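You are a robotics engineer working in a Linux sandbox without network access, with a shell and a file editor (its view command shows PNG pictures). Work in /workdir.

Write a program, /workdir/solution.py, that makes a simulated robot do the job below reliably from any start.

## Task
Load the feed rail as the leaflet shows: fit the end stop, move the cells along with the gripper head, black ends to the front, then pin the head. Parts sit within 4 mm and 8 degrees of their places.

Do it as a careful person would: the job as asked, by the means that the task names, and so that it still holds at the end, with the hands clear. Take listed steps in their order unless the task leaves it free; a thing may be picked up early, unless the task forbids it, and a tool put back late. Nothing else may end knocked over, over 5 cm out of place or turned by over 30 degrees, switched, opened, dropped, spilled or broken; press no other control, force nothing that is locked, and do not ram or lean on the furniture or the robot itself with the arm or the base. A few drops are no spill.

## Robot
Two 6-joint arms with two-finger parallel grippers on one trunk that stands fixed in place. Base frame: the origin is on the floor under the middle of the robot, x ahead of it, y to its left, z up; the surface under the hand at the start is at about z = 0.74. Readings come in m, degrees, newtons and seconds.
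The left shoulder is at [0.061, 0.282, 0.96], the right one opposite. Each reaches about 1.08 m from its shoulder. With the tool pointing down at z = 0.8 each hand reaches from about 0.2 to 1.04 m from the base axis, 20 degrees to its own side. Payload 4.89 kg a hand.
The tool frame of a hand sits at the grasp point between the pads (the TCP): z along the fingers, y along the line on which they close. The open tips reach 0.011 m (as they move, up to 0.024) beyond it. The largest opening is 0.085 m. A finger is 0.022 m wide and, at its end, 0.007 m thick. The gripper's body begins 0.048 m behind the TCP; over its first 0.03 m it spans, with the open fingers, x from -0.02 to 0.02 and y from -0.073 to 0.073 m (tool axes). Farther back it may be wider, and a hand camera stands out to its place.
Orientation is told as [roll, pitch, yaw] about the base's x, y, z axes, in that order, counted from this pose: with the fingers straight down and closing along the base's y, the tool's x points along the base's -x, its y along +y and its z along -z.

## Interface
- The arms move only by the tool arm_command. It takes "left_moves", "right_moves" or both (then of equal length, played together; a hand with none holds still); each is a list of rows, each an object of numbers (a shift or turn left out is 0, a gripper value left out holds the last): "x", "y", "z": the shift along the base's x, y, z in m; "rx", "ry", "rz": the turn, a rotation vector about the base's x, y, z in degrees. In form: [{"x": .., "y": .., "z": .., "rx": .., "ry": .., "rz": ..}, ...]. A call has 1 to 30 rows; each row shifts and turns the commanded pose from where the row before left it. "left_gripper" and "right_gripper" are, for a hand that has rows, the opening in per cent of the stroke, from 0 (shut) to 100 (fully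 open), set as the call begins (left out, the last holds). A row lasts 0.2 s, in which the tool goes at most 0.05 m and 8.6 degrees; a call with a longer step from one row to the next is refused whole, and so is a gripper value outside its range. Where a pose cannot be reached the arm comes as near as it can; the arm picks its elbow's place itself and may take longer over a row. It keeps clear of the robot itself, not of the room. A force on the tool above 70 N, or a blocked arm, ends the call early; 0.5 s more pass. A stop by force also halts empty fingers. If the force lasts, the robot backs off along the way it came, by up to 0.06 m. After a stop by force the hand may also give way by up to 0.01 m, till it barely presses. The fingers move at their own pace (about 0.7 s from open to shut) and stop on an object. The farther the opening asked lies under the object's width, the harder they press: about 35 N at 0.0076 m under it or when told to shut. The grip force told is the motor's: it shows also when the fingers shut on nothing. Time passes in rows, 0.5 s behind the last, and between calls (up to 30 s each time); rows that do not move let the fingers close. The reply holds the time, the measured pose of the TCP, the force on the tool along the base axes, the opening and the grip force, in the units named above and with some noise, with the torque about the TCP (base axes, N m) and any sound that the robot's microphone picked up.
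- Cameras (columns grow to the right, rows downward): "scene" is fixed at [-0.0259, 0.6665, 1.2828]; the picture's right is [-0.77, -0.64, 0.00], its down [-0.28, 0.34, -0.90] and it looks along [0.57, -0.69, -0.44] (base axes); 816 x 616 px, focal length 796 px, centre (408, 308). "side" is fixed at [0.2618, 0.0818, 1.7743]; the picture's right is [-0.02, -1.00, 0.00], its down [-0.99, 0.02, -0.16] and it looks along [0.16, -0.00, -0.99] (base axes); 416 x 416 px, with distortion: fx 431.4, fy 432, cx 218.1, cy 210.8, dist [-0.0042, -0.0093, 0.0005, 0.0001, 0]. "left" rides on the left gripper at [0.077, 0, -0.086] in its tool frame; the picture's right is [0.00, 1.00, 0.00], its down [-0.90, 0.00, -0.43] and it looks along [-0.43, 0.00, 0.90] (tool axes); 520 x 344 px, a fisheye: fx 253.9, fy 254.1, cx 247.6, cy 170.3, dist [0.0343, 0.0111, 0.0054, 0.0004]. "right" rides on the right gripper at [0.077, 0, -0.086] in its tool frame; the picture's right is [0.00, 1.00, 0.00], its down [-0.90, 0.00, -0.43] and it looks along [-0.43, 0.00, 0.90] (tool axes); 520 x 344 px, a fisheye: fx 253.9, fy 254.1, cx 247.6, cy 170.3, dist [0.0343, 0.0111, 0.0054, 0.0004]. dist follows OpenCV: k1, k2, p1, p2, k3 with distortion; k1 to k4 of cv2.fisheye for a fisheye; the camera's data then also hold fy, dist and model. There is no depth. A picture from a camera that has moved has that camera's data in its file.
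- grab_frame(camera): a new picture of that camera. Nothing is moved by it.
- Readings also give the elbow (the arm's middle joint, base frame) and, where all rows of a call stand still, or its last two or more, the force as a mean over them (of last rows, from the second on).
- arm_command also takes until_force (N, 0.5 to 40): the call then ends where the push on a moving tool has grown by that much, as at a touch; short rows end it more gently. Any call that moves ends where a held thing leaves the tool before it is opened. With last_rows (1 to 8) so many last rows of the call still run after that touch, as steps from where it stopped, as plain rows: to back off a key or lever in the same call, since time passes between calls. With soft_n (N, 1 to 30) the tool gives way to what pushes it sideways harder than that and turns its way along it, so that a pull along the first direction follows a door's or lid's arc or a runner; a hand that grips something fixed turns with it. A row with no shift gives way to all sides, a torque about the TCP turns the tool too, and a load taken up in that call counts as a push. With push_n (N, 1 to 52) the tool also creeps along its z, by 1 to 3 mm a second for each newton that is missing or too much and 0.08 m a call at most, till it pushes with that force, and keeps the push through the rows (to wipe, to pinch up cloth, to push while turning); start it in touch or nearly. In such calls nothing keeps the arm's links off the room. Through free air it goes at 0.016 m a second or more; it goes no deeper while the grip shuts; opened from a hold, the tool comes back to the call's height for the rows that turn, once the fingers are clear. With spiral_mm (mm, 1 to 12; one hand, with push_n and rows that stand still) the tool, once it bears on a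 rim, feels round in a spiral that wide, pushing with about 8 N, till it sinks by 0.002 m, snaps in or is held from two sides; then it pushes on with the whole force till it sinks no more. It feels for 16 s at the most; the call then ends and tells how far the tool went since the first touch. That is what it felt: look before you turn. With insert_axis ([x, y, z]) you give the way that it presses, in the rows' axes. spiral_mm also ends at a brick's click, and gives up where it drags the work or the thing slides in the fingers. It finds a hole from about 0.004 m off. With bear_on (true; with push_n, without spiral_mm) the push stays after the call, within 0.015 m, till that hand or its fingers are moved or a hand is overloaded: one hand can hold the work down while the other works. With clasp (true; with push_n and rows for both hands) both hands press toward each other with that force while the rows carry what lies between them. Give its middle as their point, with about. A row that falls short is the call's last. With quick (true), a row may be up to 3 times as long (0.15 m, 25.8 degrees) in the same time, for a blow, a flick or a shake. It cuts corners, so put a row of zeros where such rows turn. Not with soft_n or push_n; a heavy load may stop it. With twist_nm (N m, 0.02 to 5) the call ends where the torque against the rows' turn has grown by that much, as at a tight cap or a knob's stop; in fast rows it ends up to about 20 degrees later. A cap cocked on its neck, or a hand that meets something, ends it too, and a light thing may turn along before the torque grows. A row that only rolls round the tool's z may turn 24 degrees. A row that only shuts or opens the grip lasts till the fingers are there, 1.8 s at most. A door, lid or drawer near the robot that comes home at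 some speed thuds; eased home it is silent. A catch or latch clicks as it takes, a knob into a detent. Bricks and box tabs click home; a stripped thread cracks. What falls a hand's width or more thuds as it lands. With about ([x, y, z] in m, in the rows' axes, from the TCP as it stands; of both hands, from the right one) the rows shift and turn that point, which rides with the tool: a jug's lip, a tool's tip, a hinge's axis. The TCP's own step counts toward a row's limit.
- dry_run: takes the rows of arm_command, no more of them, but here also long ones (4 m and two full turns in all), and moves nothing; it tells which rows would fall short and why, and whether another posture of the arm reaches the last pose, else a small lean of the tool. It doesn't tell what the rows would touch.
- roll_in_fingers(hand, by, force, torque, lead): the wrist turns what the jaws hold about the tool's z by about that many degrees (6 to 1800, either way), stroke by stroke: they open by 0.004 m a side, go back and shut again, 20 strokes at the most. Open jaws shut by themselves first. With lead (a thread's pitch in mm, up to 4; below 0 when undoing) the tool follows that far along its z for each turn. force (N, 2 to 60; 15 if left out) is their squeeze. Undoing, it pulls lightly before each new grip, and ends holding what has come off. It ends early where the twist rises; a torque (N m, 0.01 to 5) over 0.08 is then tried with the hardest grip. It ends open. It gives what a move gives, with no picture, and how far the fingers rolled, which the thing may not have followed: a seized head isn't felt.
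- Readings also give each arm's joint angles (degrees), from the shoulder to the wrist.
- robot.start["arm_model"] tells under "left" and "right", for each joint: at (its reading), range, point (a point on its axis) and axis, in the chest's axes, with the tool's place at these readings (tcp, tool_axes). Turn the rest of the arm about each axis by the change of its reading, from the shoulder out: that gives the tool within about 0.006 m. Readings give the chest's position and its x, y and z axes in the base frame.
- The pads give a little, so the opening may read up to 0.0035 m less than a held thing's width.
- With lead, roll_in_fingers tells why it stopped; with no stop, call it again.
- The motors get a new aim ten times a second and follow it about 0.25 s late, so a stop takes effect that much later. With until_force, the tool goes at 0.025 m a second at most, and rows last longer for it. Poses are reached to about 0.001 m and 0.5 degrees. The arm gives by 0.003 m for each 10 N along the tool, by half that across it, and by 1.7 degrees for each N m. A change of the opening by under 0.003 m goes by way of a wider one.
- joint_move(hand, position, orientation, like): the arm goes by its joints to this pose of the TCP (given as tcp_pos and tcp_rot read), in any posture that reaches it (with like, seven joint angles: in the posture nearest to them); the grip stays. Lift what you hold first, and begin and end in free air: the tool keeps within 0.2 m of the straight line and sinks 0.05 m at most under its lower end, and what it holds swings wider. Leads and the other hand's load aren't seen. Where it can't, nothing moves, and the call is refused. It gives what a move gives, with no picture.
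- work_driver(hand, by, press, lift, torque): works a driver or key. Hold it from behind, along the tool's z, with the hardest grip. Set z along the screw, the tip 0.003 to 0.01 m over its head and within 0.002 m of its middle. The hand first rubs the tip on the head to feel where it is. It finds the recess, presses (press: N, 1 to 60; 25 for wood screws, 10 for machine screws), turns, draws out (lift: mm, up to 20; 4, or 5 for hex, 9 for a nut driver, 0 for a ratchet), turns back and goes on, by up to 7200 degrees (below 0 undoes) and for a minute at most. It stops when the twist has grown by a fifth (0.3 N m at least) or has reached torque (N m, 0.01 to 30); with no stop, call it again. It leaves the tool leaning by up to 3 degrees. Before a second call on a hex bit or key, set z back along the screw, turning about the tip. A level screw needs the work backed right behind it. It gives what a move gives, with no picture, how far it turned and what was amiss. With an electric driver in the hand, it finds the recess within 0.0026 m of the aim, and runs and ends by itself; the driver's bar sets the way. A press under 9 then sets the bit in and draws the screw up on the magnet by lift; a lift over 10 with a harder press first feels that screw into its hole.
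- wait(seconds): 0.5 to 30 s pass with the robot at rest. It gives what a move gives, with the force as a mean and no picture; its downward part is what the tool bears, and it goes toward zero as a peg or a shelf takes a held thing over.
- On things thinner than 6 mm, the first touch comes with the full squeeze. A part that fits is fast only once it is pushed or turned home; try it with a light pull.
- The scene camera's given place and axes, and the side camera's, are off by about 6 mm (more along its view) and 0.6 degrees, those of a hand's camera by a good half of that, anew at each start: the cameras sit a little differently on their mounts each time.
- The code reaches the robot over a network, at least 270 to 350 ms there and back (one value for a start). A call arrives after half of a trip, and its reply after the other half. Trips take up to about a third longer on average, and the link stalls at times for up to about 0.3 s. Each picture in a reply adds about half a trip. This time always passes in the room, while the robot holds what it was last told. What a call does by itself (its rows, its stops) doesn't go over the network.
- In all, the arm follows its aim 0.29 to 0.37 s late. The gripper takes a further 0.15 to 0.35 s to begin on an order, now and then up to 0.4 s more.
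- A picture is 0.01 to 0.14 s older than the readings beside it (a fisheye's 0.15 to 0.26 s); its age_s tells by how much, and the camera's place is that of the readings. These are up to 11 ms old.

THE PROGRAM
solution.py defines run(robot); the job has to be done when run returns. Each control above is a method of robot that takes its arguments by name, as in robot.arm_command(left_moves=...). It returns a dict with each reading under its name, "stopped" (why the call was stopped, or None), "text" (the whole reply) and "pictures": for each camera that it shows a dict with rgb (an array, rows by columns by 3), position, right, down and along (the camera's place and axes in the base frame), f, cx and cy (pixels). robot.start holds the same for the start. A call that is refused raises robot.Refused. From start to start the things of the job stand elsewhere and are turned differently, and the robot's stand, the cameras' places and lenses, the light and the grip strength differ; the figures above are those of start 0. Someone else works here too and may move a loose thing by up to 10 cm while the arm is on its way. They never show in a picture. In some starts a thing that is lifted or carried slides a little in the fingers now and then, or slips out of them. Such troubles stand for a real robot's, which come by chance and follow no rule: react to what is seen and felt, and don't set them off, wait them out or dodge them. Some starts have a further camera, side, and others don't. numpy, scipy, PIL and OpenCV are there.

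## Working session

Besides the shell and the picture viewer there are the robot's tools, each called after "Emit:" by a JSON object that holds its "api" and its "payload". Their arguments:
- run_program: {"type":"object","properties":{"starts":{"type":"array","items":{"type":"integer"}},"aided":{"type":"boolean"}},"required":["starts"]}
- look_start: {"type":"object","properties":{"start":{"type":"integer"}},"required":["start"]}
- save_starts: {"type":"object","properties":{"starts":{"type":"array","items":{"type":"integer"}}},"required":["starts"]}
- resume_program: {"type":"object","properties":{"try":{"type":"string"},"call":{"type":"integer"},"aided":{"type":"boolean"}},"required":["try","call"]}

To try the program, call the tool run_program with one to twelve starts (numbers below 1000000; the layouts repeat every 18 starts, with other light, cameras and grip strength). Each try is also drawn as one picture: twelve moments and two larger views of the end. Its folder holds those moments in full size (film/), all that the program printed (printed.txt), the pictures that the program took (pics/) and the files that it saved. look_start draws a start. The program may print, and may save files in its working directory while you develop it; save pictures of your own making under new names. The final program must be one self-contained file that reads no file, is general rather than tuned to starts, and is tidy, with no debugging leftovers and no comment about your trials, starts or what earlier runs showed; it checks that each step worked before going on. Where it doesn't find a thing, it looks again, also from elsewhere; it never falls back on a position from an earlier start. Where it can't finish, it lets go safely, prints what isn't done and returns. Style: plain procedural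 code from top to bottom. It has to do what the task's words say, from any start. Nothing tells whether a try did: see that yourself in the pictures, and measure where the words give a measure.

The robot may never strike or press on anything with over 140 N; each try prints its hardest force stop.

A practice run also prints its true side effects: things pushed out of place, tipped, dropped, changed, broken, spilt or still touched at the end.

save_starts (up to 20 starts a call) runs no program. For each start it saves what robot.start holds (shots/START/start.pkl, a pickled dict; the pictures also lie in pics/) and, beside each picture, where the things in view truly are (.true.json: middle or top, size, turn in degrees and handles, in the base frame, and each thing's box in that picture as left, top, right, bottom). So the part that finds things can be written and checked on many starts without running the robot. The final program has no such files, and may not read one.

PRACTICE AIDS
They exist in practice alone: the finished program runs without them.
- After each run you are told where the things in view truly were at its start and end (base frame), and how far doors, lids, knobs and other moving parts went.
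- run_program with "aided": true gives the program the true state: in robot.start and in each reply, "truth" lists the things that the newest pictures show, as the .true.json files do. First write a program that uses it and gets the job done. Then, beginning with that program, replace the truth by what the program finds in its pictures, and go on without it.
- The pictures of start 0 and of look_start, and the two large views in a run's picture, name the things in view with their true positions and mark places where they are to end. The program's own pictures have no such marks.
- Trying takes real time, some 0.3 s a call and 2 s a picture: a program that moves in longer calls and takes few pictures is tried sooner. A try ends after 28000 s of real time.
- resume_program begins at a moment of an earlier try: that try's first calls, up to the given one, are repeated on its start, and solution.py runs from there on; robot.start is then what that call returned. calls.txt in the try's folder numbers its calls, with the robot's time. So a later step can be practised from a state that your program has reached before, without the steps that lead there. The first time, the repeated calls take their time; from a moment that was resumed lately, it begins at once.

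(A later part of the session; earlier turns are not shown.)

View /workdir/v/scenes0.png

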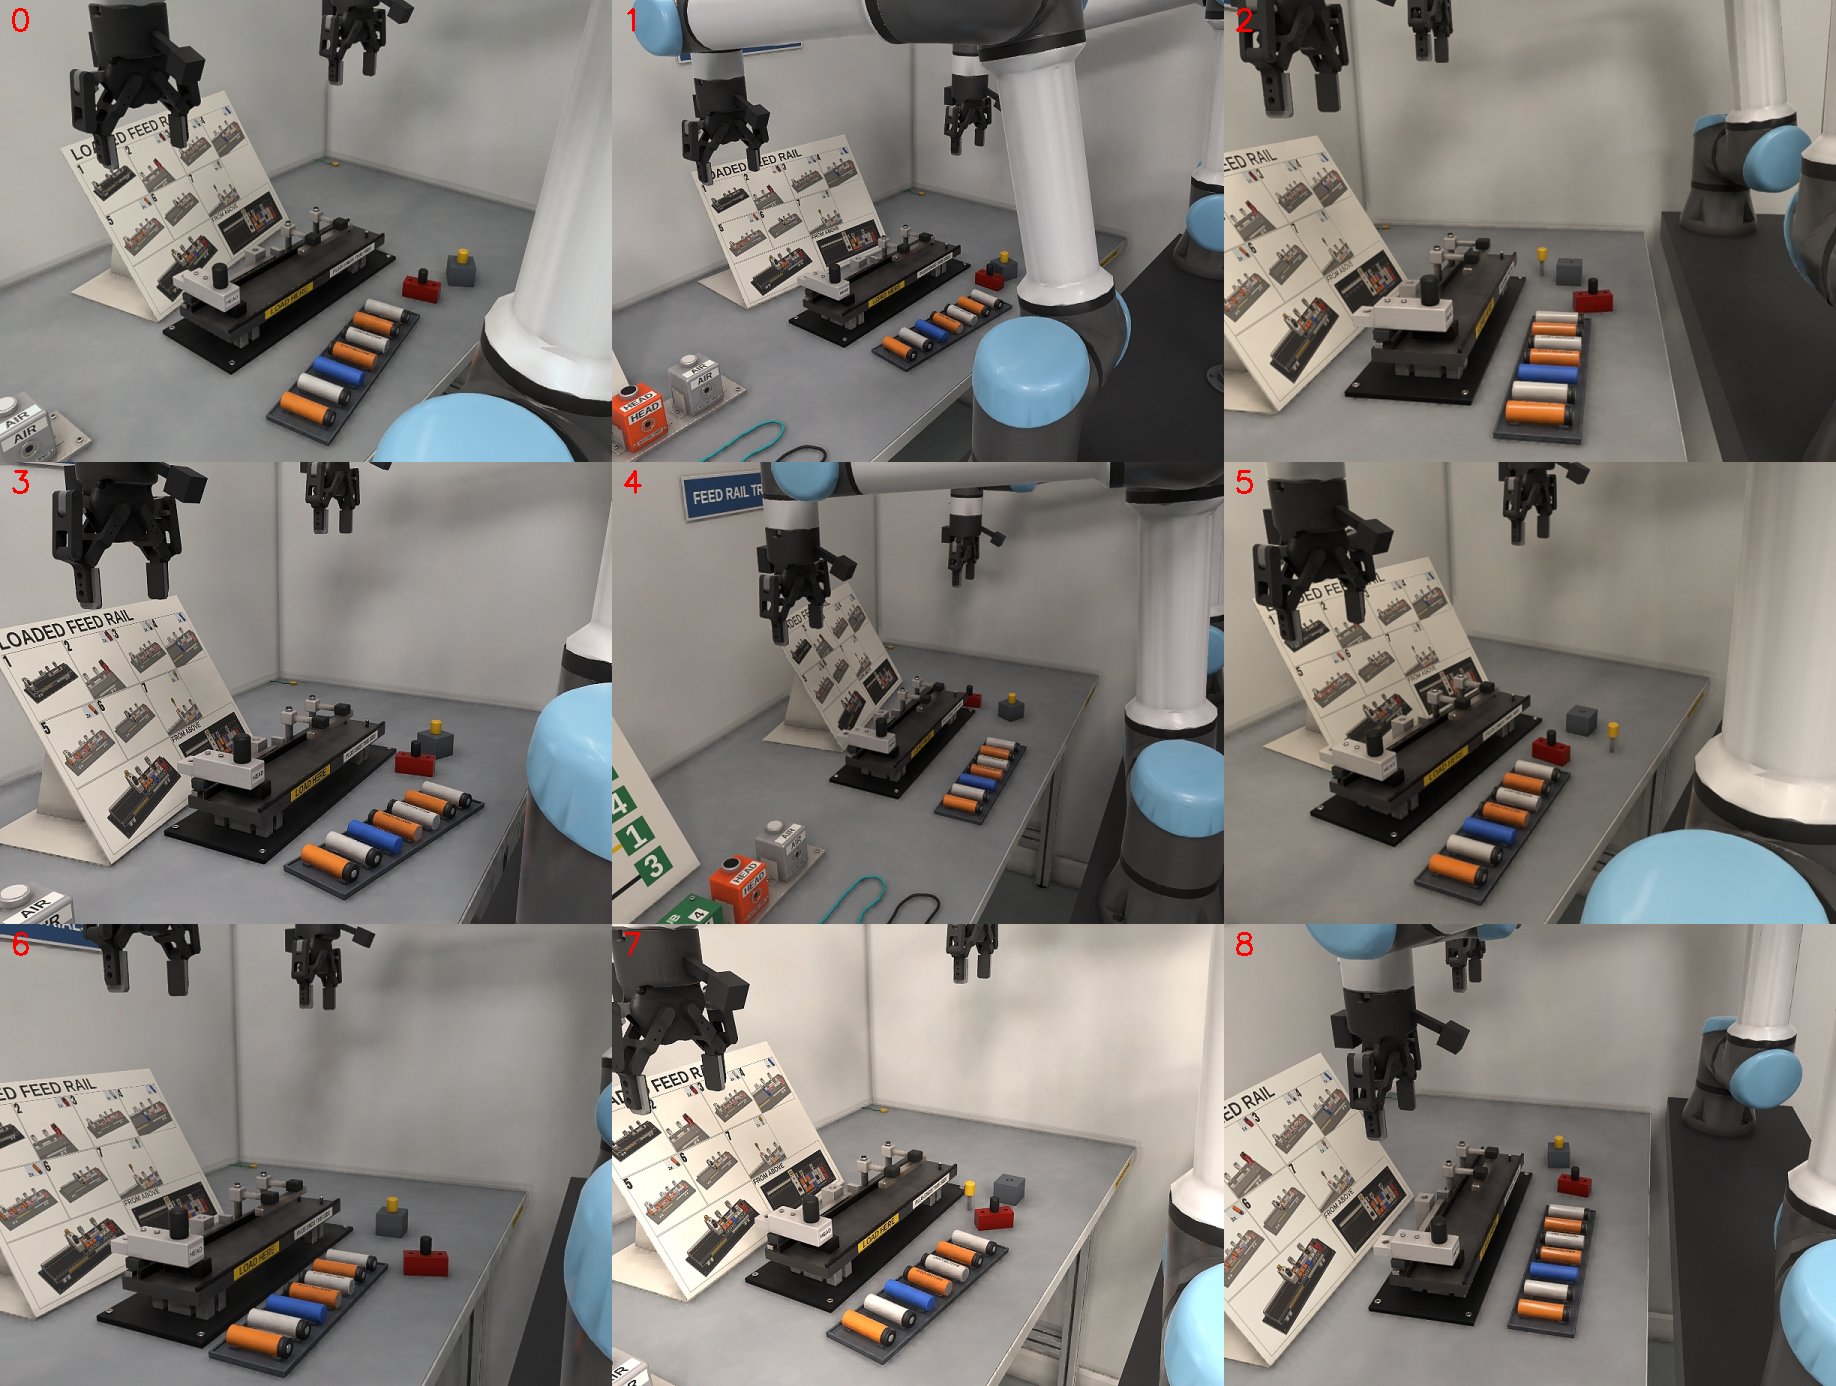

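View /workdir/v/scenes1.png

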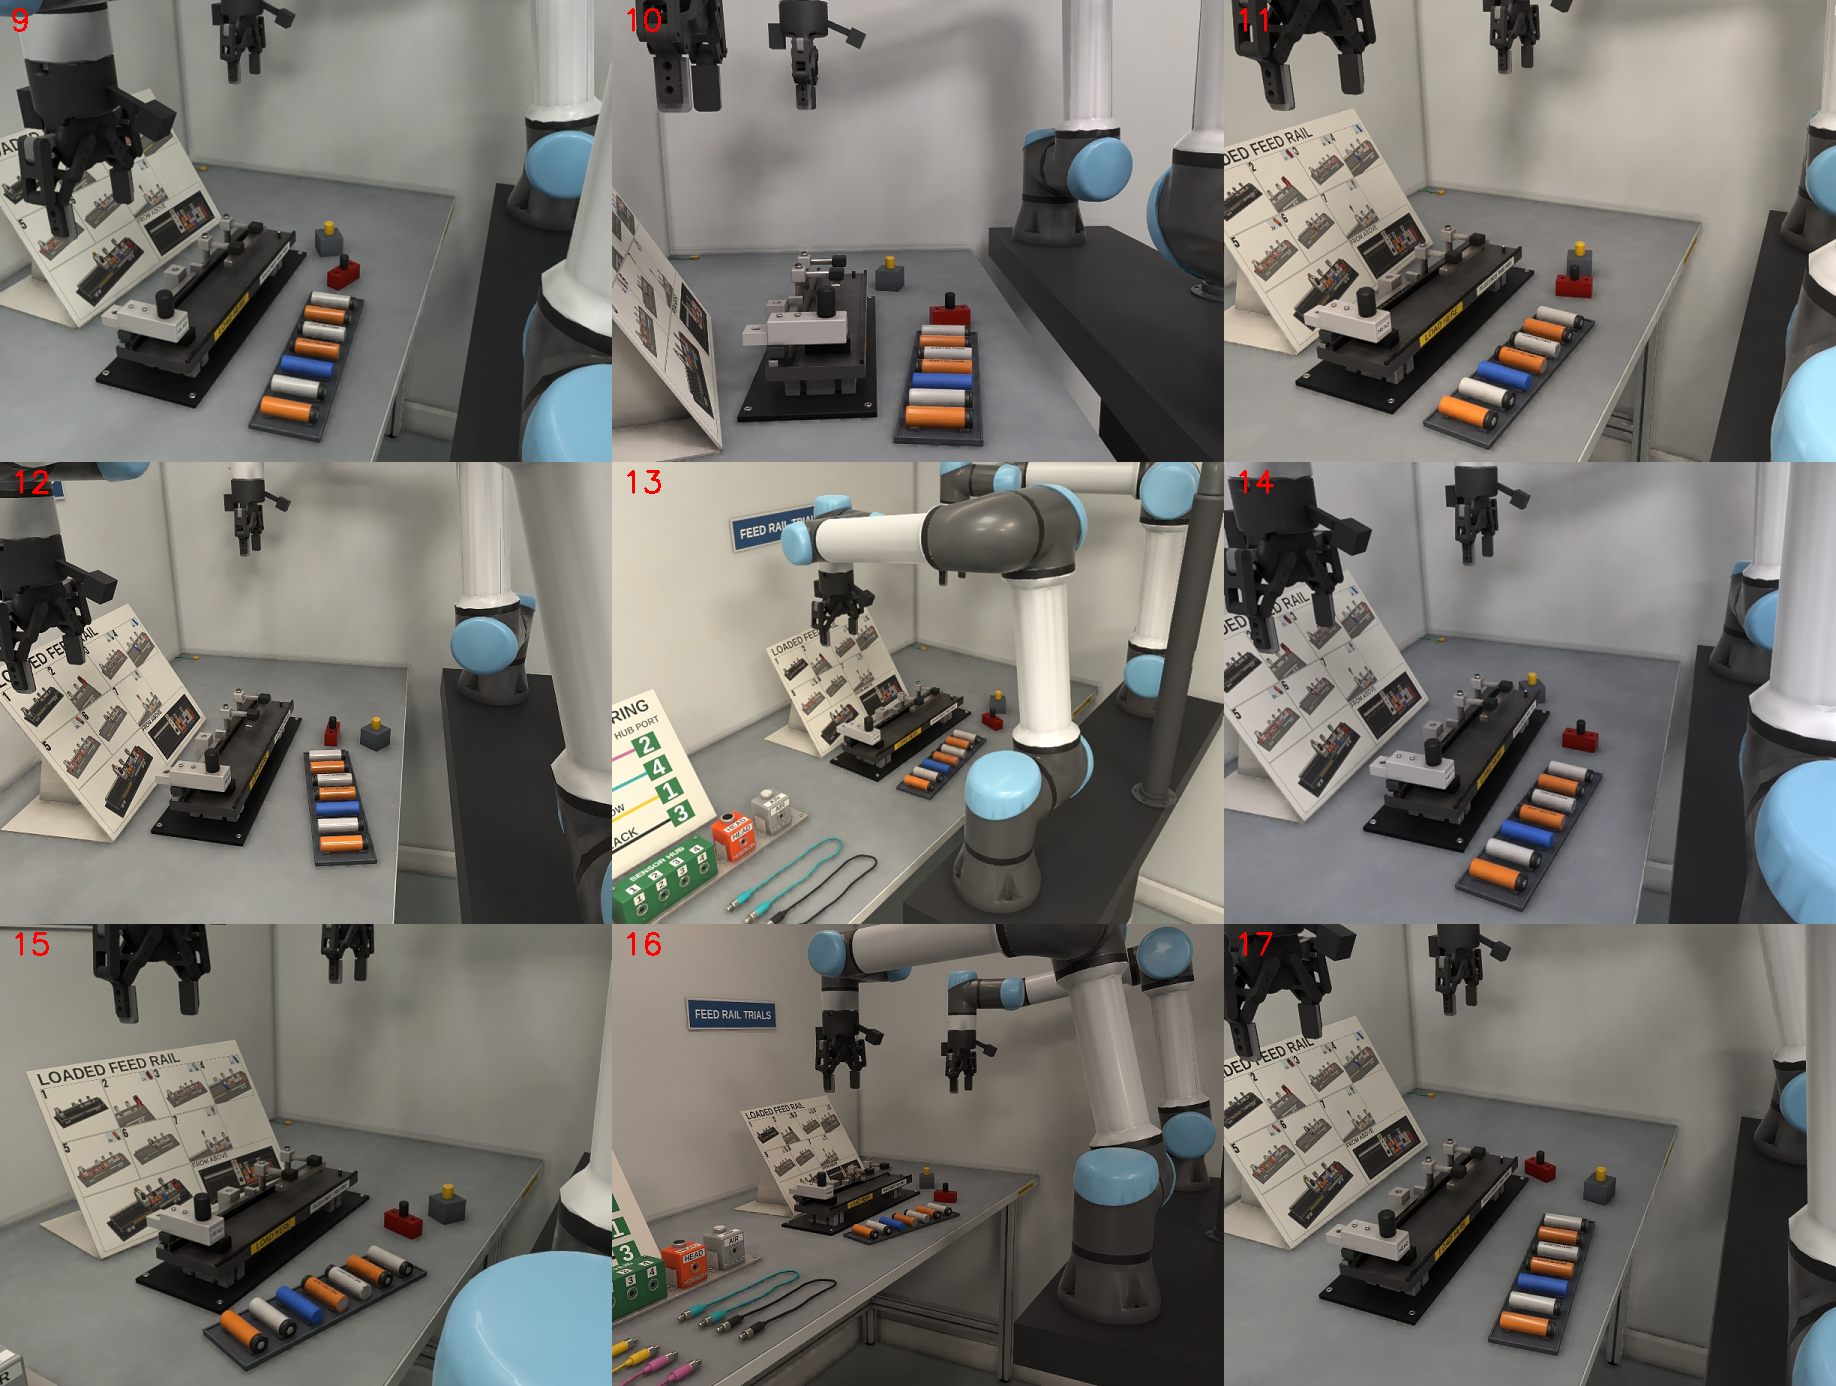

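```bash
cd /workdir; cat > truth.py <<'E'
import json,glob,sys
def truth(s):
    out={}
    for f in glob.glob(f'shots/{s}/pics/*.true.json'):
        for t in json.load(open(f))['things']:
            k=(t['name'],tuple(t['centre']))
            out[k]=t
    return list(out.values())
if __name__=='__main__':
  for s in map(int,sys.argv[1:]):
    print('---',s)
    for t in sorted(truth(s),key=lambda t:(t['name'],t['centre'][1])):
        print('  ',{k:v for k,v in t.items() if k not in('box','size')})
E
python3 truth.py 0 1 2 4 5 7 12 15 | sed "s/'//g"
```

```text
--- 0
   {name: end stop, centre: [0.377, -0.122, 0.766], yaw: -74.0, tilt: 0, foot_top_z: [0.74, 0.792]}
   {name: grooved cell tray, centre: [0.364, 0.096, 0.744], yaw: -80.0, tilt: 0, foot_top_z: [0.74, 0.749]}
   {name: leaflet, centre: [0.789, 0.026, 0.873], yaw: -78.0, tilt: 0, foot_top_z: [0.74, 1.005]}
   {name: lock pin, centre: [0.351, -0.213, 0.773], yaw: -57.0, tilt: 0, foot_top_z: [0.747, 0.8]}
   {name: pin block, centre: [0.351, -0.213, 0.759], yaw: -57.0, tilt: 0, foot_top_z: [0.74, 0.778]}
   {name: round lot divider, centre: [0.357, 0.137, 0.756], yaw: -80.0, tilt: 90, foot_top_z: [0.745, 0.766]}
   {name: sliding gripper head, centre: [0.555, 0.182, 0.828], handles: [[0.532, 0.184, 0.862]], moves: slides, axis: [0.0, -1.0, 0.0], now: 0.0, shut_open: [0.0, 0.149]}
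   {name: trial cell, centre: [0.385, -0.028, 0.756], yaw: -80.0, tilt: 90, foot_top_z: [0.745, 0.766]}
   {name: trial cell, centre: [0.378, 0.013, 0.756], yaw: -80.0, tilt: 90, foot_top_z: [0.745, 0.766]}
   {name: trial cell, centre: [0.371, 0.054, 0.756], yaw: -80.0, tilt: 90, foot_top_z: [0.745, 0.766]}
   {name: trial cell, centre: [0.364, 0.096, 0.756], yaw: -80.0, tilt: 90, foot_top_z: [0.745, 0.766]}
   {name: trial cell, centre: [0.35, 0.179, 0.756], yaw: -80.0, tilt: 90, foot_top_z: [0.745, 0.766]}
   {name: trial cell, centre: [0.343, 0.22, 0.756], yaw: -80.0, tilt: 90, foot_top_z: [0.745, 0.766]}
--- 1
   {name: end stop, centre: [0.443, -0.149, 0.766], yaw: -93.0, tilt: 0, foot_top_z: [0.74, 0.792]}
   {name: grooved cell tray, centre: [0.415, 0.057, 0.744], yaw: -97.0, tilt: 0, foot_top_z: [0.74, 0.749]}
   {name: leaflet, centre: [0.861, 0.025, 0.873], yaw: -94.0, tilt: 0, foot_top_z: [0.74, 1.005]}
   {name: lock pin, centre: [0.441, -0.207, 0.773], yaw: -109.0, tilt: 0, foot_top_z: [0.747, 0.8]}
   {name: pin block, centre: [0.441, -0.207, 0.759], yaw: -109.0, tilt: 0, foot_top_z: [0.74, 0.778]}
   {name: round lot divider, centre: [0.42, 0.099, 0.756], yaw: -97.0, tilt: 90, foot_top_z: [0.745, 0.766]}
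   {name: sliding gripper head, centre: [0.605, 0.182, 0.828], handles: [[0.582, 0.184, 0.862]], moves: slides, axis: [0.0, -1.0, 0.0], now: 0.0, shut_open: [0.0, 0.149]}
   {name: trial cell, centre: [0.401, -0.068, 0.756], yaw: -97.0, tilt: 90, foot_top_z: [0.745, 0.766]}
   {name: trial cell, centre: [0.406, -0.026, 0.756], yaw: -97.0, tilt: 90, foot_top_z: [0.745, 0.766]}
   {name: trial cell, centre: [0.41, 0.015, 0.756], yaw: -97.0, tilt: 90, foot_top_z: [0.745, 0.766]}
   {name: trial cell, centre: [0.415, 0.057, 0.756], yaw: -97.0, tilt: 90, foot_top_z: [0.745, 0.766]}
   {name: trial cell, centre: [0.425, 0.141, 0.756], yaw: -97.0, tilt: 90, foot_top_z: [0.745, 0.766]}
   {name: trial cell, centre: [0.43, 0.182, 0.756], yaw: -97.0, tilt: 90, foot_top_z: [0.745, 0.766]}
--- 2
   {name: end stop, centre: [0.303, -0.08, 0.766], yaw: -74.0, tilt: 0, foot_top_z: [0.74, 0.792]}
   {name: grooved cell tray, centre: [0.346, 0.128, 0.744], yaw: -90.0, tilt: 0, foot_top_z: [0.74, 0.749]}
   {name: leaflet, centre: [0.726, 0.06, 0.873], yaw: -91.0, tilt: 0, foot_top_z: [0.74, 1.005]}
   {name: lock pin, centre: [0.402, -0.237, 0.766], yaw: -24.0, tilt: 0, foot_top_z: [0.74, 0.793]}
   {name: pin block, centre: [0.349, -0.208, 0.759], yaw: -90.0, tilt: 0, foot_top_z: [0.74, 0.778]}
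   {name: round lot divider, centre: [0.346, 0.17, 0.756], yaw: -90.0, tilt: 90, foot_top_z: [0.745, 0.766]}
   {name: sliding gripper head, centre: [0.505, 0.182, 0.828], handles: [[0.482, 0.184, 0.862]], moves: slides, axis: [0.0, -1.0, 0.0], now: 0.0, shut_open: [0.0, 0.149]}
   {name: trial cell, centre: [0.347, 0.002, 0.756], yaw: -90.0, tilt: 90, foot_top_z: [0.745, 0.766]}
   {name: trial cell, centre: [0.347, 0.044, 0.756], yaw: -90.0, tilt: 90, foot_top_z: [0.745, 0.766]}
   {name: trial cell, centre: [0.347, 0.086, 0.756], yaw: -90.0, tilt: 90, foot_top_z: [0.745, 0.766]}
   {name: trial cell, centre: [0.346, 0.128, 0.756], yaw: -90.0, tilt: 90, foot_top_z: [0.745, 0.766]}
   {name: trial cell, centre: [0.346, 0.212, 0.756], yaw: -90.0, tilt: 90, foot_top_z: [0.745, 0.766]}
   {name: trial cell, centre: [0.346, 0.254, 0.756], yaw: -90.0, tilt: 90, foot_top_z: [0.745, 0.766]}
--- 4
   {name: end stop, centre: [0.557, -0.241, 0.766], yaw: -80.0, tilt: 0, foot_top_z: [0.74, 0.792]}
   {name: leaflet, centre: [0.837, -0.084, 0.873], yaw: -82.0, tilt: 0, foot_top_z: [0.74, 1.005]}
   {name: lock pin, centre: [0.443, -0.218, 0.773], yaw: -118.0, tilt: 0, foot_top_z: [0.747, 0.8]}
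   {name: pin block, centre: [0.443, -0.218, 0.759], yaw: -118.0, tilt: 0, foot_top_z: [0.74, 0.778]}
   {name: round lot divider, centre: [0.406, 0.126, 0.756], yaw: -89.0, tilt: 90, foot_top_z: [0.745, 0.766]}
   {name: sliding gripper head, centre: [0.605, 0.182, 0.828], handles: [[0.582, 0.184, 0.862]], moves: slides, axis: [0.0, -1.0, 0.0], now: 0.0, shut_open: [0.0, 0.149]}
   {name: trial cell, centre: [0.408, -0.042, 0.756], yaw: -89.0, tilt: 90, foot_top_z: [0.745, 0.766]}
   {name: trial cell, centre: [0.408, 0.0, 0.756], yaw: -89.0, tilt: 90, foot_top_z: [0.745, 0.766]}
   {name: trial cell, centre: [0.407, 0.042, 0.756], yaw: -89.0, tilt: 90, foot_top_z: [0.745, 0.766]}
   {name: trial cell, centre: [0.407, 0.084, 0.756], yaw: -89.0, tilt: 90, foot_top_z: [0.745, 0.766]}
   {name: trial cell, centre: [0.406, 0.168, 0.756], yaw: -89.0, tilt: 90, foot_top_z: [0.745, 0.766]}
   {name: trial cell, centre: [0.405, 0.21, 0.756], yaw: -89.0, tilt: 90, foot_top_z: [0.745, 0.766]}
--- 5
   {name: end stop, centre: [0.401, -0.134, 0.766], yaw: -96.0, tilt: 0, foot_top_z: [0.74, 0.792]}
   {name: grooved cell tray, centre: [0.38, 0.061, 0.744], yaw: -85.0, tilt: 0, foot_top_z: [0.74, 0.749]}
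   {name: leaflet, centre: [0.749, -0.14, 0.873], yaw: -92.0, tilt: 0, foot_top_z: [0.74, 1.005]}
   {name: lock pin, centre: [0.321, -0.205, 0.766], yaw: 164.0, tilt: 0, foot_top_z: [0.74, 0.793]}
   {name: pin block, centre: [0.399, -0.258, 0.759], yaw: -90.0, tilt: 0, foot_top_z: [0.74, 0.778]}
   {name: round lot divider, centre: [0.376, 0.103, 0.756], yaw: -85.0, tilt: 90, foot_top_z: [0.745, 0.766]}
   {name: sliding gripper head, centre: [0.555, 0.132, 0.828], handles: [[0.532, 0.134, 0.862]], moves: slides, axis: [0.0, -1.0, 0.0], now: 0.0, shut_open: [0.0, 0.149]}
   {name: trial cell, centre: [0.391, -0.065, 0.756], yaw: -85.0, tilt: 90, foot_top_z: [0.745, 0.766]}
   {name: trial cell, centre: [0.387, -0.023, 0.756], yaw: -85.0, tilt: 90, foot_top_z: [0.745, 0.766]}
   {name: trial cell, centre: [0.384, 0.019, 0.756], yaw: -85.0, tilt: 90, foot_top_z: [0.745, 0.766]}
   {name: trial cell, centre: [0.38, 0.061, 0.756], yaw: -85.0, tilt: 90, foot_top_z: [0.745, 0.766]}
   {name: trial cell, centre: [0.373, 0.145, 0.756], yaw: -85.0, tilt: 90, foot_top_z: [0.745, 0.766]}
   {name: trial cell, centre: [0.369, 0.186, 0.756], yaw: -85.0, tilt: 90, foot_top_z: [0.745, 0.766]}
--- 7
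   {name: end stop, centre: [0.434, -0.1, 0.766], yaw: -50.0, tilt: 0, foot_top_z: [0.74, 0.792]}
   {name: grooved cell tray, centre: [0.443, 0.117, 0.744], yaw: -96.0, tilt: 0, foot_top_z: [0.74, 0.749]}
   {name: leaflet, centre: [0.825, 0.1, 0.873], yaw: -84.0, tilt: 0, foot_top_z: [0.74, 1.005]}
   {name: lock pin, centre: [0.494, -0.133, 0.766], yaw: 29.0, tilt: 0, foot_top_z: [0.74, 0.793]}
   {name: pin block, centre: [0.449, -0.208, 0.759], yaw: -90.0, tilt: 0, foot_top_z: [0.74, 0.778]}
   {name: round lot divider, centre: [0.447, 0.158, 0.756], yaw: -96.0, tilt: 90, foot_top_z: [0.745, 0.766]}
   {name: sliding gripper head, centre: [0.605, 0.182, 0.828], handles: [[0.582, 0.184, 0.862]], moves: slides, axis: [0.0, -1.0, 0.0], now: 0.0, shut_open: [0.0, 0.149]}
   {name: trial cell, centre: [0.429, -0.009, 0.756], yaw: -96.0, tilt: 90, foot_top_z: [0.745, 0.766]}
   {name: trial cell, centre: [0.433, 0.033, 0.756], yaw: -96.0, tilt: 90, foot_top_z: [0.745, 0.766]}
   {name: trial cell, centre: [0.438, 0.075, 0.756], yaw: -96.0, tilt: 90, foot_top_z: [0.745, 0.766]}
   {name: trial cell, centre: [0.443, 0.117, 0.756], yaw: -96.0, tilt: 90, foot_top_z: [0.745, 0.766]}
   {name: trial cell, centre: [0.452, 0.2, 0.756], yaw: -96.0, tilt: 90, foot_top_z: [0.745, 0.766]}
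   {name: trial cell, centre: [0.457, 0.242, 0.756], yaw: -96.0, tilt: 90, foot_top_z: [0.745, 0.766]}
--- 12
   {name: end stop, centre: [0.396, -0.232, 0.766], yaw: -179.0, tilt: 0, foot_top_z: [0.74, 0.792]}
   {name: leaflet, centre: [0.777, -0.048, 0.873], yaw: -87.0, tilt: 0, foot_top_z: [0.74, 1.005]}
   {name: lock pin, centre: [0.306, -0.229, 0.773], yaw: -125.0, tilt: 0, foot_top_z: [0.747, 0.8]}
   {name: round lot divider, centre: [0.348, 0.023, 0.756], yaw: -75.0, tilt: 90, foot_top_z: [0.745, 0.766]}
   {name: sliding gripper head, centre: [0.555, 0.082, 0.828], handles: [[0.532, 0.084, 0.862]], moves: slides, axis: [0.0, -1.0, 0.0], now: 0.0, shut_open: [0.0, 0.149]}
   {name: trial cell, centre: [0.392, -0.139, 0.756], yaw: -75.0, tilt: 90, foot_top_z: [0.745, 0.766]}
   {name: trial cell, centre: [0.381, -0.099, 0.756], yaw: -75.0, tilt: 90, foot_top_z: [0.745, 0.766]}
   {name: trial cell, centre: [0.37, -0.058, 0.756], yaw: -75.0, tilt: 90, foot_top_z: [0.745, 0.766]}
   {name: trial cell, centre: [0.359, -0.018, 0.756], yaw: -75.0, tilt: 90, foot_top_z: [0.745, 0.766]}
   {name: trial cell, centre: [0.337, 0.064, 0.756], yaw: -75.0, tilt: 90, foot_top_z: [0.745, 0.766]}
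   {name: trial cell, centre: [0.326, 0.104, 0.756], yaw: -75.0, tilt: 90, foot_top_z: [0.745, 0.766]}
--- 15
   {name: end stop, centre: [0.374, -0.163, 0.766], yaw: -108.0, tilt: 0, foot_top_z: [0.74, 0.792]}
   {name: grooved cell tray, centre: [0.38, 0.083, 0.744], yaw: -108.0, tilt: 0, foot_top_z: [0.74, 0.749]}
   {name: leaflet, centre: [0.775, -0.064, 0.873], yaw: -100.0, tilt: 0, foot_top_z: [0.74, 1.005]}
   {name: lock pin, centre: [0.331, -0.249, 0.773], yaw: -123.0, tilt: 0, foot_top_z: [0.747, 0.8]}
   {name: pin block, centre: [0.331, -0.249, 0.759], yaw: -123.0, tilt: 0, foot_top_z: [0.74, 0.778]}
   {name: round lot divider, centre: [0.393, 0.123, 0.756], yaw: -108.0, tilt: 90, foot_top_z: [0.745, 0.766]}
   {name: sliding gripper head, centre: [0.555, 0.132, 0.828], handles: [[0.532, 0.134, 0.862]], moves: slides, axis: [0.0, -1.0, 0.0], now: 0.0, shut_open: [0.0, 0.149]}
   {name: trial cell, centre: [0.341, -0.037, 0.756], yaw: -108.0, tilt: 90, foot_top_z: [0.745, 0.766]}
   {name: trial cell, centre: [0.354, 0.003, 0.756], yaw: -108.0, tilt: 90, foot_top_z: [0.745, 0.766]}
   {name: trial cell, centre: [0.367, 0.043, 0.756], yaw: -108.0, tilt: 90, foot_top_z: [0.745, 0.766]}
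   {name: trial cell, centre: [0.38, 0.083, 0.756], yaw: -108.0, tilt: 90, foot_top_z: [0.745, 0.766]}
   {name: trial cell, centre: [0.406, 0.163, 0.756], yaw: -108.0, tilt: 90, foot_top_z: [0.745, 0.766]}
   {name: trial cell, centre: [0.419, 0.203, 0.756], yaw: -108.0, tilt: 90, foot_top_z: [0.745, 0.766]}
```

```bash
cd /workdir; python3 -c "
import pickle,cv2,numpy as np
for s in (3,15):
    d=pickle.load(open(f'shots/{s}/start.pkl','rb'))
    im=d['pictures']['scene']['rgb'][:,:,::-1].copy()
    cv2.imwrite(f'v/s{s}.png',cv2.resize(im[140:600,0:700],None,fx=2.5,fy=2.5,interpolation=cv2.INTER_CUBIC))
"
```

```text
(no output)
```

View /workdir/v/s15.png

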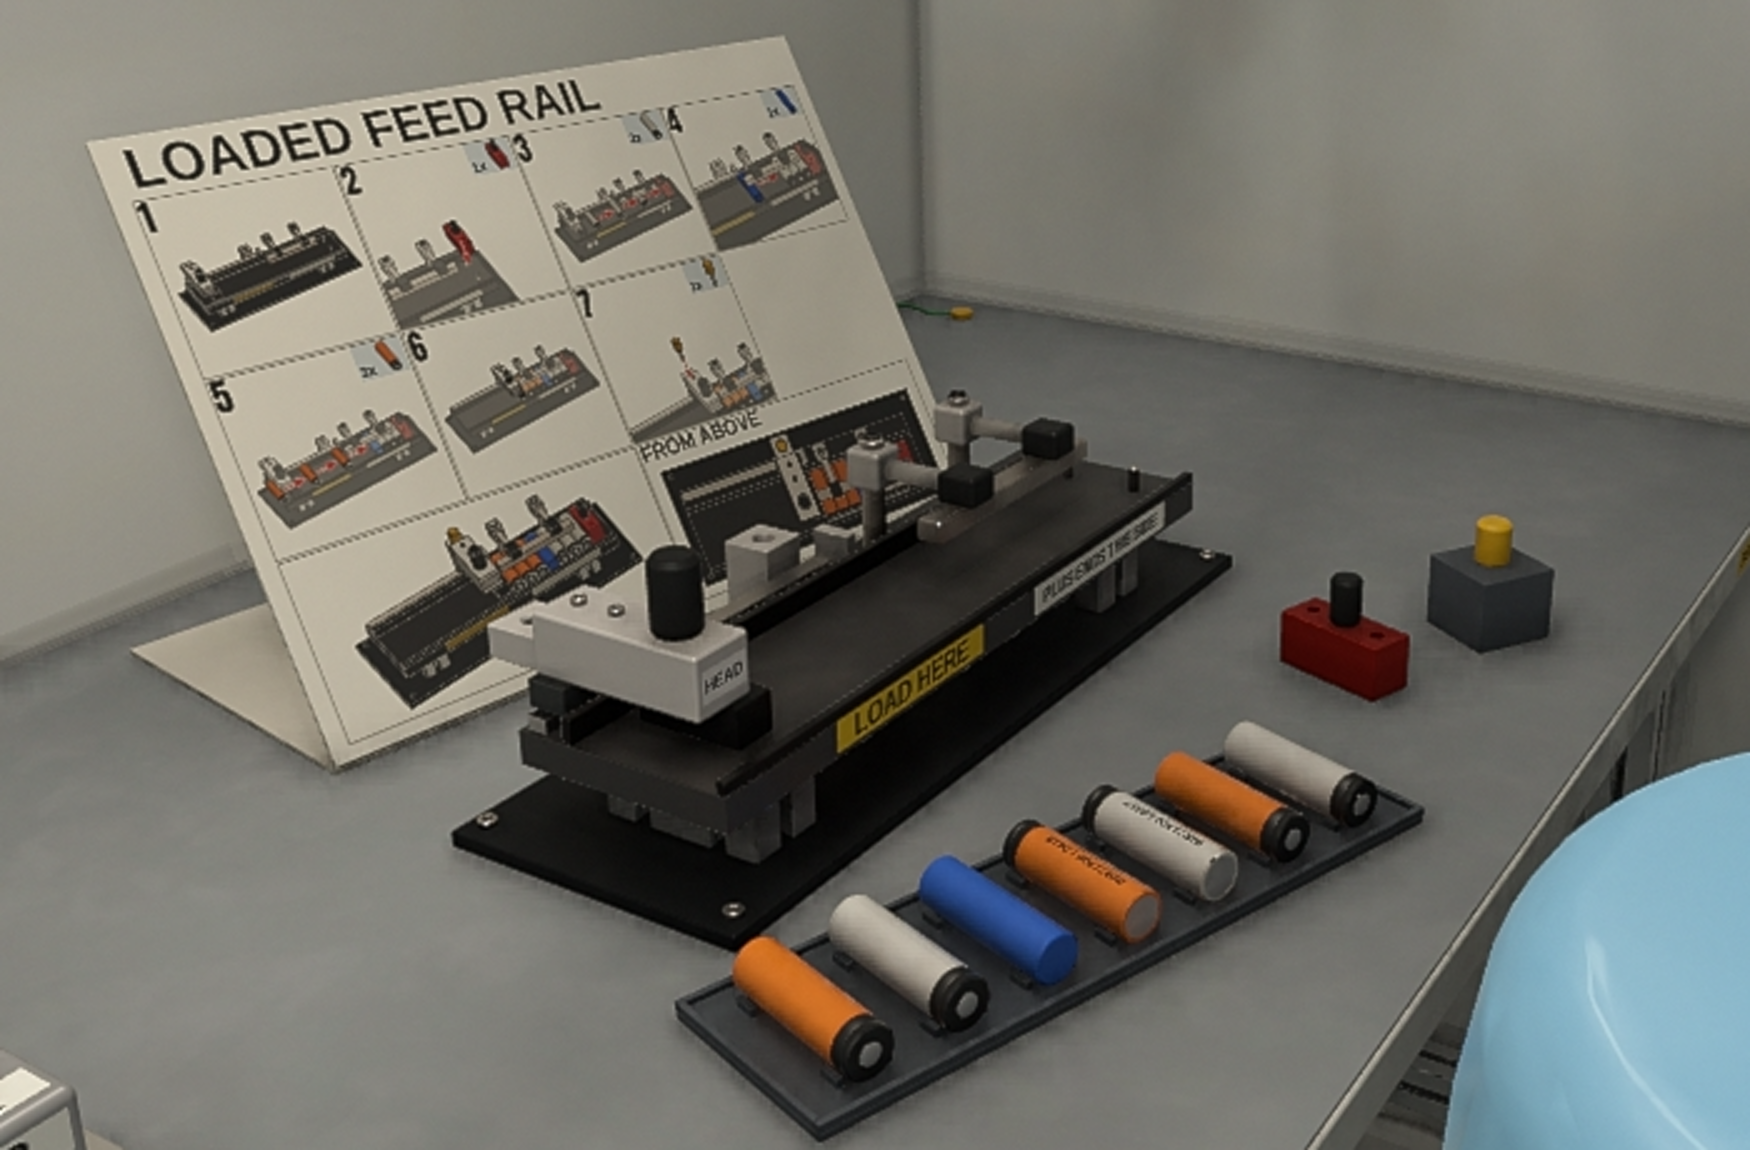

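View /workdir/v/s3.png

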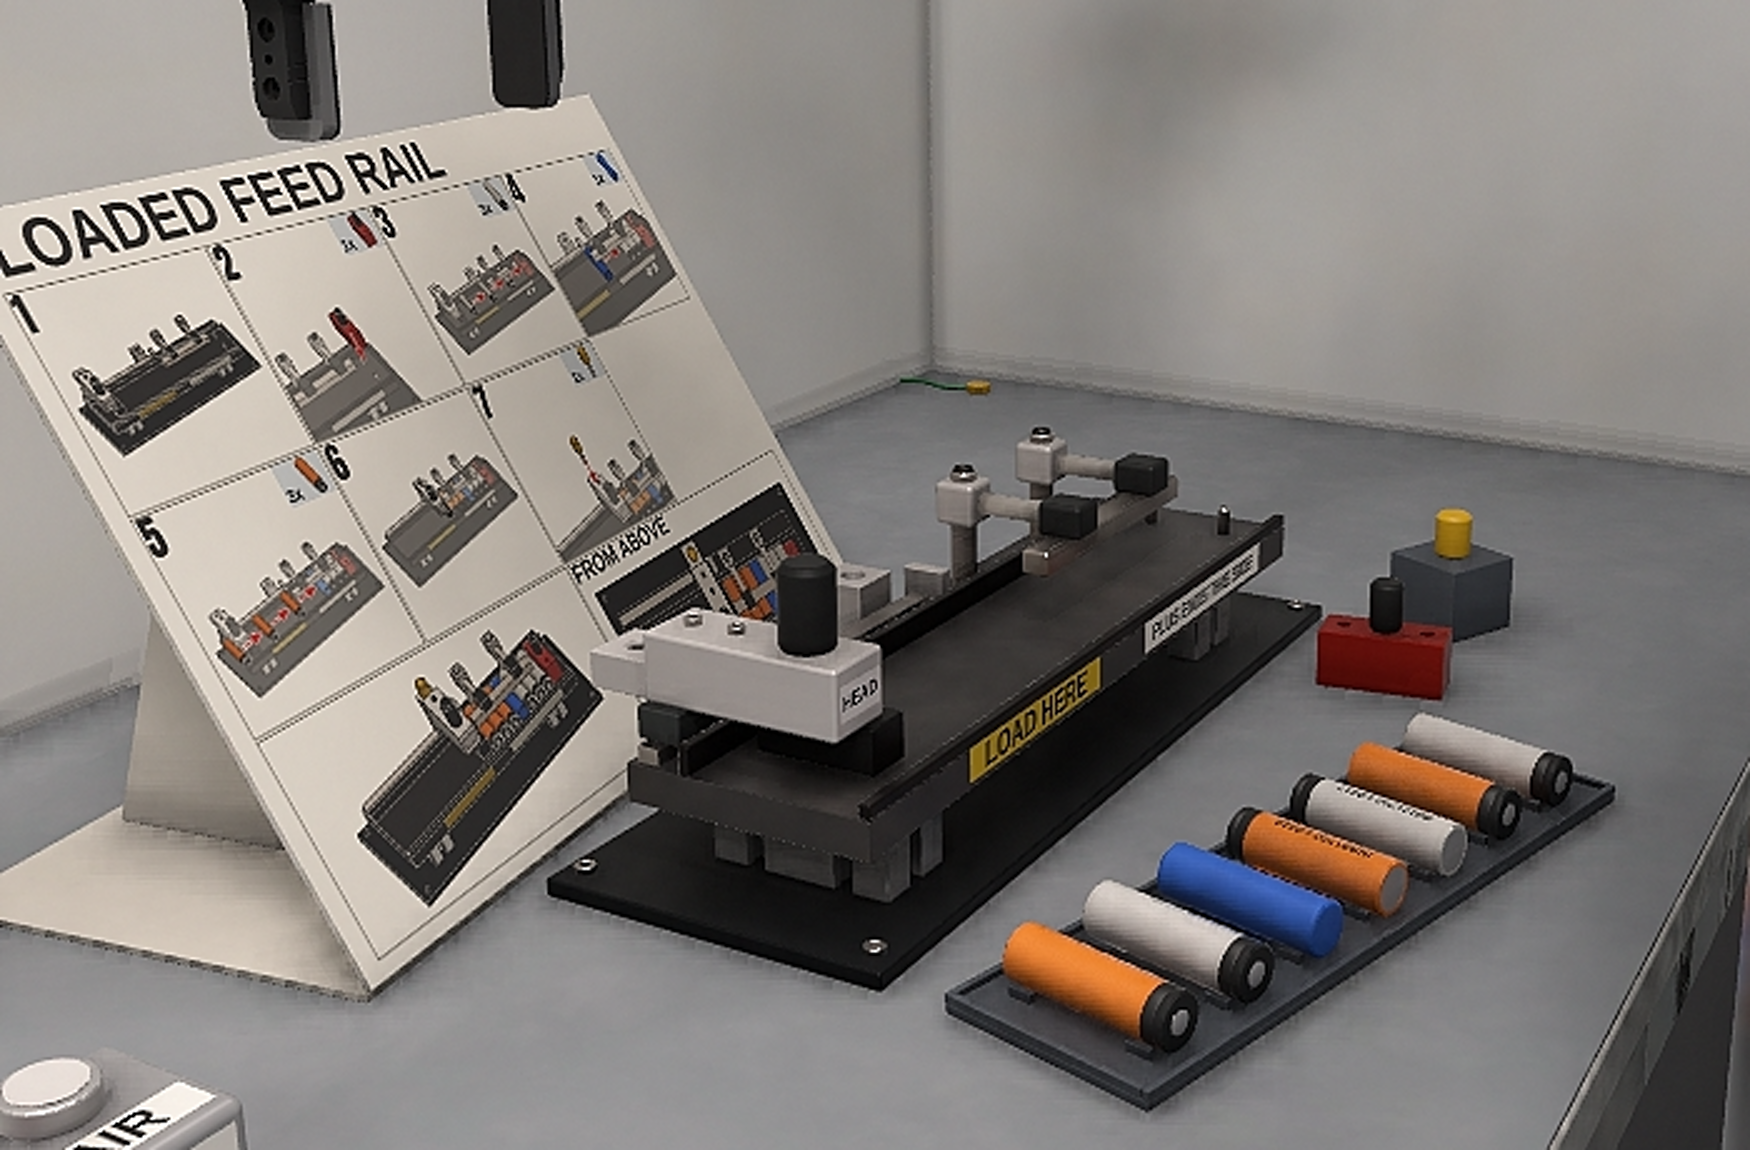

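```bash
cd /workdir; mkdir -p dev; cat > dev/base.py <<'E'
import pickle
import numpy as np
from scipy.spatial.transform import Rotation as Rot
R0=np.diag([-1.,1.,-1.])
S={}
def note(r):
    S['r']=r
    return r
def pose(h):
    r=S['r']
    return np.array(r[h+'_tcp_pos']),Rot.from_euler('xyz',r[h+'_tcp_rot'],degrees=True)
def go(robot,h,p,rpy=(0,0,0),step=0.04,grip=None,**kw):
    p0,q0=pose(h)
    q=rpy if isinstance(rpy,Rot) else Rot.from_euler('xyz',rpy,degrees=True)
    d=np.array(p)-p0; w=(q*q0.inv()).as_rotvec(degrees=True)
    n=int(max(1,np.ceil(np.linalg.norm(d)/step),np.ceil(np.linalg.norm(w)/8)))
    row=dict(zip(['x','y','z','rx','ry','rz'],map(float,np.r_[d,w]/n)))
    while n>0:
        a={h+'_moves':[row]*min(n,30)}
        if grip is not None: a[h+'_gripper']=grip
        r=note(robot.arm_command(**a,**kw)); n-=30
        if r['stopped']: print('stopped',r['stopped']);break
    return r
N=[0]
def snap(robot,cam,name):
    r=robot.grab_frame(camera=cam)
    pic=r['pictures'][cam]
    pickle.dump(dict(pic=pic,r={k:v for k,v in S['r'].items() if k!='pictures'}),open(f'{name}.pkl','wb'))
    return pic
E
cat > dev/e1.py <<'E'
def run(robot):
    note(robot.start)
    T={t['name']:t for t in robot.start['truth']}
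    L=np.array(T['leaflet']['centre']); yaw=T['leaflet']['yaw']+90
    qy=Rot.from_euler('z',yaw,degrees=True)
    n=qy.apply([-0.81,0,0.59]); u=qy.apply([0.59,0,0.81]); s=qy.apply([0,1,0])
    q=qy*Rot.from_euler('y',-28,degrees=True)
    r=go(robot,'left',[0.5,0.45,1.1])
    print(r['text']); print(list(r['pictures']), list(r))
    off=q.apply(R0@np.array([0.077,0,-0.086]))
    i=0
    for a,b,dist in [(0,0.03,0.3),(0.15,0.11,0.17),(0.05,0.11,0.17),(-0.05,0.11,0.17),(-0.15,0.11,0.17),(-0.1,0.02,0.17),(0.0,0.02,0.17),(0.12,0.02,0.17),(0.1,-0.04,0.2),(-0.1,-0.04,0.2)]:
        c=L+a*s+b*u+dist*n
        p=c-off
        print(p)
        p[2]=max(p[2],0.91)
        go(robot,'right',p,q)
        robot.wait(seconds=0.5)
        snap(robot,'right',f'leaf{i}'); i+=1
    go(robot,'right',[0.5,-0.05,1.0],q)
    H=np.array(T['sliding gripper head']['centre'])
    q=Rot.from_euler('y',25.5,degrees=True)
    off=q.apply(R0@np.array([0.077,0,-0.086]))
    i=0
    for dx,dy,z in [(0,-0.15,1.12),(0,0,1.04),(0,-0.08,1.02),(0,-0.16,1.02),(0,-0.24,1.02),(0,-0.32,1.02),(-0.15,-0.32,1.02),(-0.18,-0.1,1.05)]:
        c=np.array([H[0]+dx,H[1]+dy,z])
        go(robot,'right',c-off,q)
        robot.wait(seconds=0.5)
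        snap(robot,'right',f'rail{i}'); i+=1
    print(S['r']['truth'])
E
cat dev/base.py dev/e1.py > solution.py
```

```text
(no output)
```

Emit:
{"api": "run_program", "payload": {"starts": [0], "aided": true}}

```text
start 0: the program ran to its end; ended at 73 s after 56 calls; force stops 0; side effects: none; picture: runs/002_start0/film.png
truly, at the start (base frame, m): trial cell middle [0.35, 0.179, 0.756], turned -80.0 degrees; trial cell middle [0.371, 0.054, 0.756], turned -80.0 degrees; trial cell middle [0.385, -0.028, 0.756], turned -80.0 degrees; round lot divider middle [0.357, 0.137, 0.756], turned -80.0 degrees; trial cell middle [0.343, 0.22, 0.756], turned -80.0 degrees; trial cell middle [0.364, 0.096, 0.756], turned -80.0 degrees; trial cell middle [0.378, 0.013, 0.756], turned -80.0 degrees; end stop middle [0.377, -0.122, 0.766], turned -74.0 degrees; lock pin middle [0.351, -0.213, 0.773], turned -57.0 degrees; sliding gripper head middle [0.555, 0.182, 0.828], slid to 0.0 (shut 0.0, open 0.149); pin block middle [0.351, -0.213, 0.759], turned -57.0 degrees; leaflet middle [0.789, 0.026, 0.873], turned -78.0 degrees; grooved cell tray middle [0.364, 0.096, 0.744], turned -80.0 degrees
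truly, at the end (base frame, m): trial cell middle [0.35, 0.179, 0.756], turned -80.0 degrees; trial cell middle [0.371, 0.054, 0.756], turned -80.0 degrees; trial cell middle [0.385, -0.028, 0.756], turned -80.0 degrees; round lot divider middle [0.357, 0.137, 0.756], turned -80.0 degrees; trial cell middle [0.343, 0.22, 0.756], turned -80.0 degrees; trial cell middle [0.364, 0.096, 0.756], turned -80.0 degrees; trial cell middle [0.378, 0.013, 0.756], turned -80.0 degrees; end stop middle [0.377, -0.122, 0.766], turned -74.0 degrees; lock pin middle [0.351, -0.213, 0.773], turned -57.0 degrees; grooved cell tray middle [0.364, 0.096, 0.744], turned -80.0 degrees; sliding gripper head middle [0.555, 0.182, 0.828], slid to 0.0 (shut 0.0, open 0.149); pin block middle [0.351, -0.213, 0.759], turned -57.0 degrees; leaflet middle [0.789, 0.026, 0.873], turned -78.0 degrees
truly, parts that move: sliding gripper head slides from 0 (shut) to 149 (open) mm: 0 at the start, 0 to 0 on the way, 0 at the end
t_tcp_rot', 'right_wrist_force', 'right_wrist_torque', 'right_finger_gap', 'right_grasp_force', 'right_joint angles', 'right_elbow', "left joints allow a turn about the tool's z of", 'chest position', 'chest axes', 'truth', 'pictures']
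[0.67461691 0.00168712 1.03451582]
[0.79259766 0.1801158  1.02261582]
[0.81338883 0.08230104 1.02261582]
[ 0.83418    -0.01551372  1.02261582]
[ 0.85497117 -0.11332848  1.02261582]
[ 0.79263595 -0.07546122  0.94971582]
[0.77184478 0.02235354 0.94971582]
[0.74689537 0.13973126 0.94971582]
[0.6926582  0.10775598 0.91881582]
[ 0.73424053 -0.08787354  0.91881582]
[{'name': 'trial cell', 'centre': [0.35, 0.179, 0.756], 'size': [0.021, 0.021, 0.07], 'yaw': -80.0, 'tilt': 90, 'foot_top_z': [0.745, 0.766]}, {'name': 'trial cell', 'centre': [0.371, 0.054, 0.756], 'size': [0.021, 0.021, 0.07], 'yaw': -80.0, 'tilt': 90, 'foot_top_z': [0.745, 0.766]}, {'name': 'trial cell', 'centre': [0.385, -0.028, 0.756], 'size': [0.021, 0.021, 0.07], 'yaw': -80.0, 'tilt': 90, 'foot_top_z': [0.745, 0.766]}, {'name': 'round lot divider', 'centre': [0.357, 0.137, 0.756], 'size': [0.021, 0.021, 0.07], 'yaw': -80.0, 'tilt': 90, 'foot_top_z': [0.745, 0.766]}, {'name': 'trial cell', 'centre': [0.343, 0.22, 0.756], 'size': [0.021, 0.021, 0.07], 'yaw': -80.0, 'tilt': 90, 'foot_top_z': [0.745, 0.766]}, {'name': 'trial cell', 'centre': [0.364, 0.096, 0.756], 'size': [0.021, 0.021, 0.07], 'yaw': -80.0, 'tilt': 90, 'foot_top_z': [0.745, 0.766]}, {'name': 'trial cell', 'centre': [0.378, 0.013, 0.756], 'size': [0.021, 0.021, 0.07], 'yaw': -80.0, 'tilt': 90, 'foot_top_z': [0.745, 0.766]}, {'name': 'end stop', 'centre': [0.377, -0.122, 0.766], 'size': [0.026, 0.06, 0.052], 'yaw': -74.0, 'tilt': 0, 'foot_top_z': [0.74, 0.792]}, {'name': 'lock pin', 'centre': [0.351, -0.213, 0.773], 'size': [0.018, 0.018, 0.053], 'yaw': -57.0, 'tilt': 0, 'foot_top_z': [0.747, 0.8]}, {'name': 'grooved cell tray', 'centre': [0.364, 0.096, 0.744], 'size': [0.31, 0.09, 0.009], 'yaw': -80.0, 'tilt': 0, 'foot_top_z': [0.74, 0.749]}, {'name':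 'sliding gripper head', 'centre': [0.555, 0.182, 0.828], 'handles': [[0.532, 0.184, 0.862]], 'moves': 'slides', 'axis': [0.0, -1.0, 0.0], 'now': 0.0, 'shut_open': [0.0, 0.149]}, {'name': 'pin block', 'centre': [0.351, -0.213, 0.759], 'size': [0.044, 0.044, 0.038], 'yaw': -57.0, 'tilt': 0, 'foot_top_z': [0.74, 0.778]}, {'name': 'leaflet', 'centre': [0.789, 0.026, 0.873], 'size': [0.42, 0.193, 0.265], 'yaw': -78.0, 'tilt': 0, 'foot_top_z': [0.74, 1.005]}]
```

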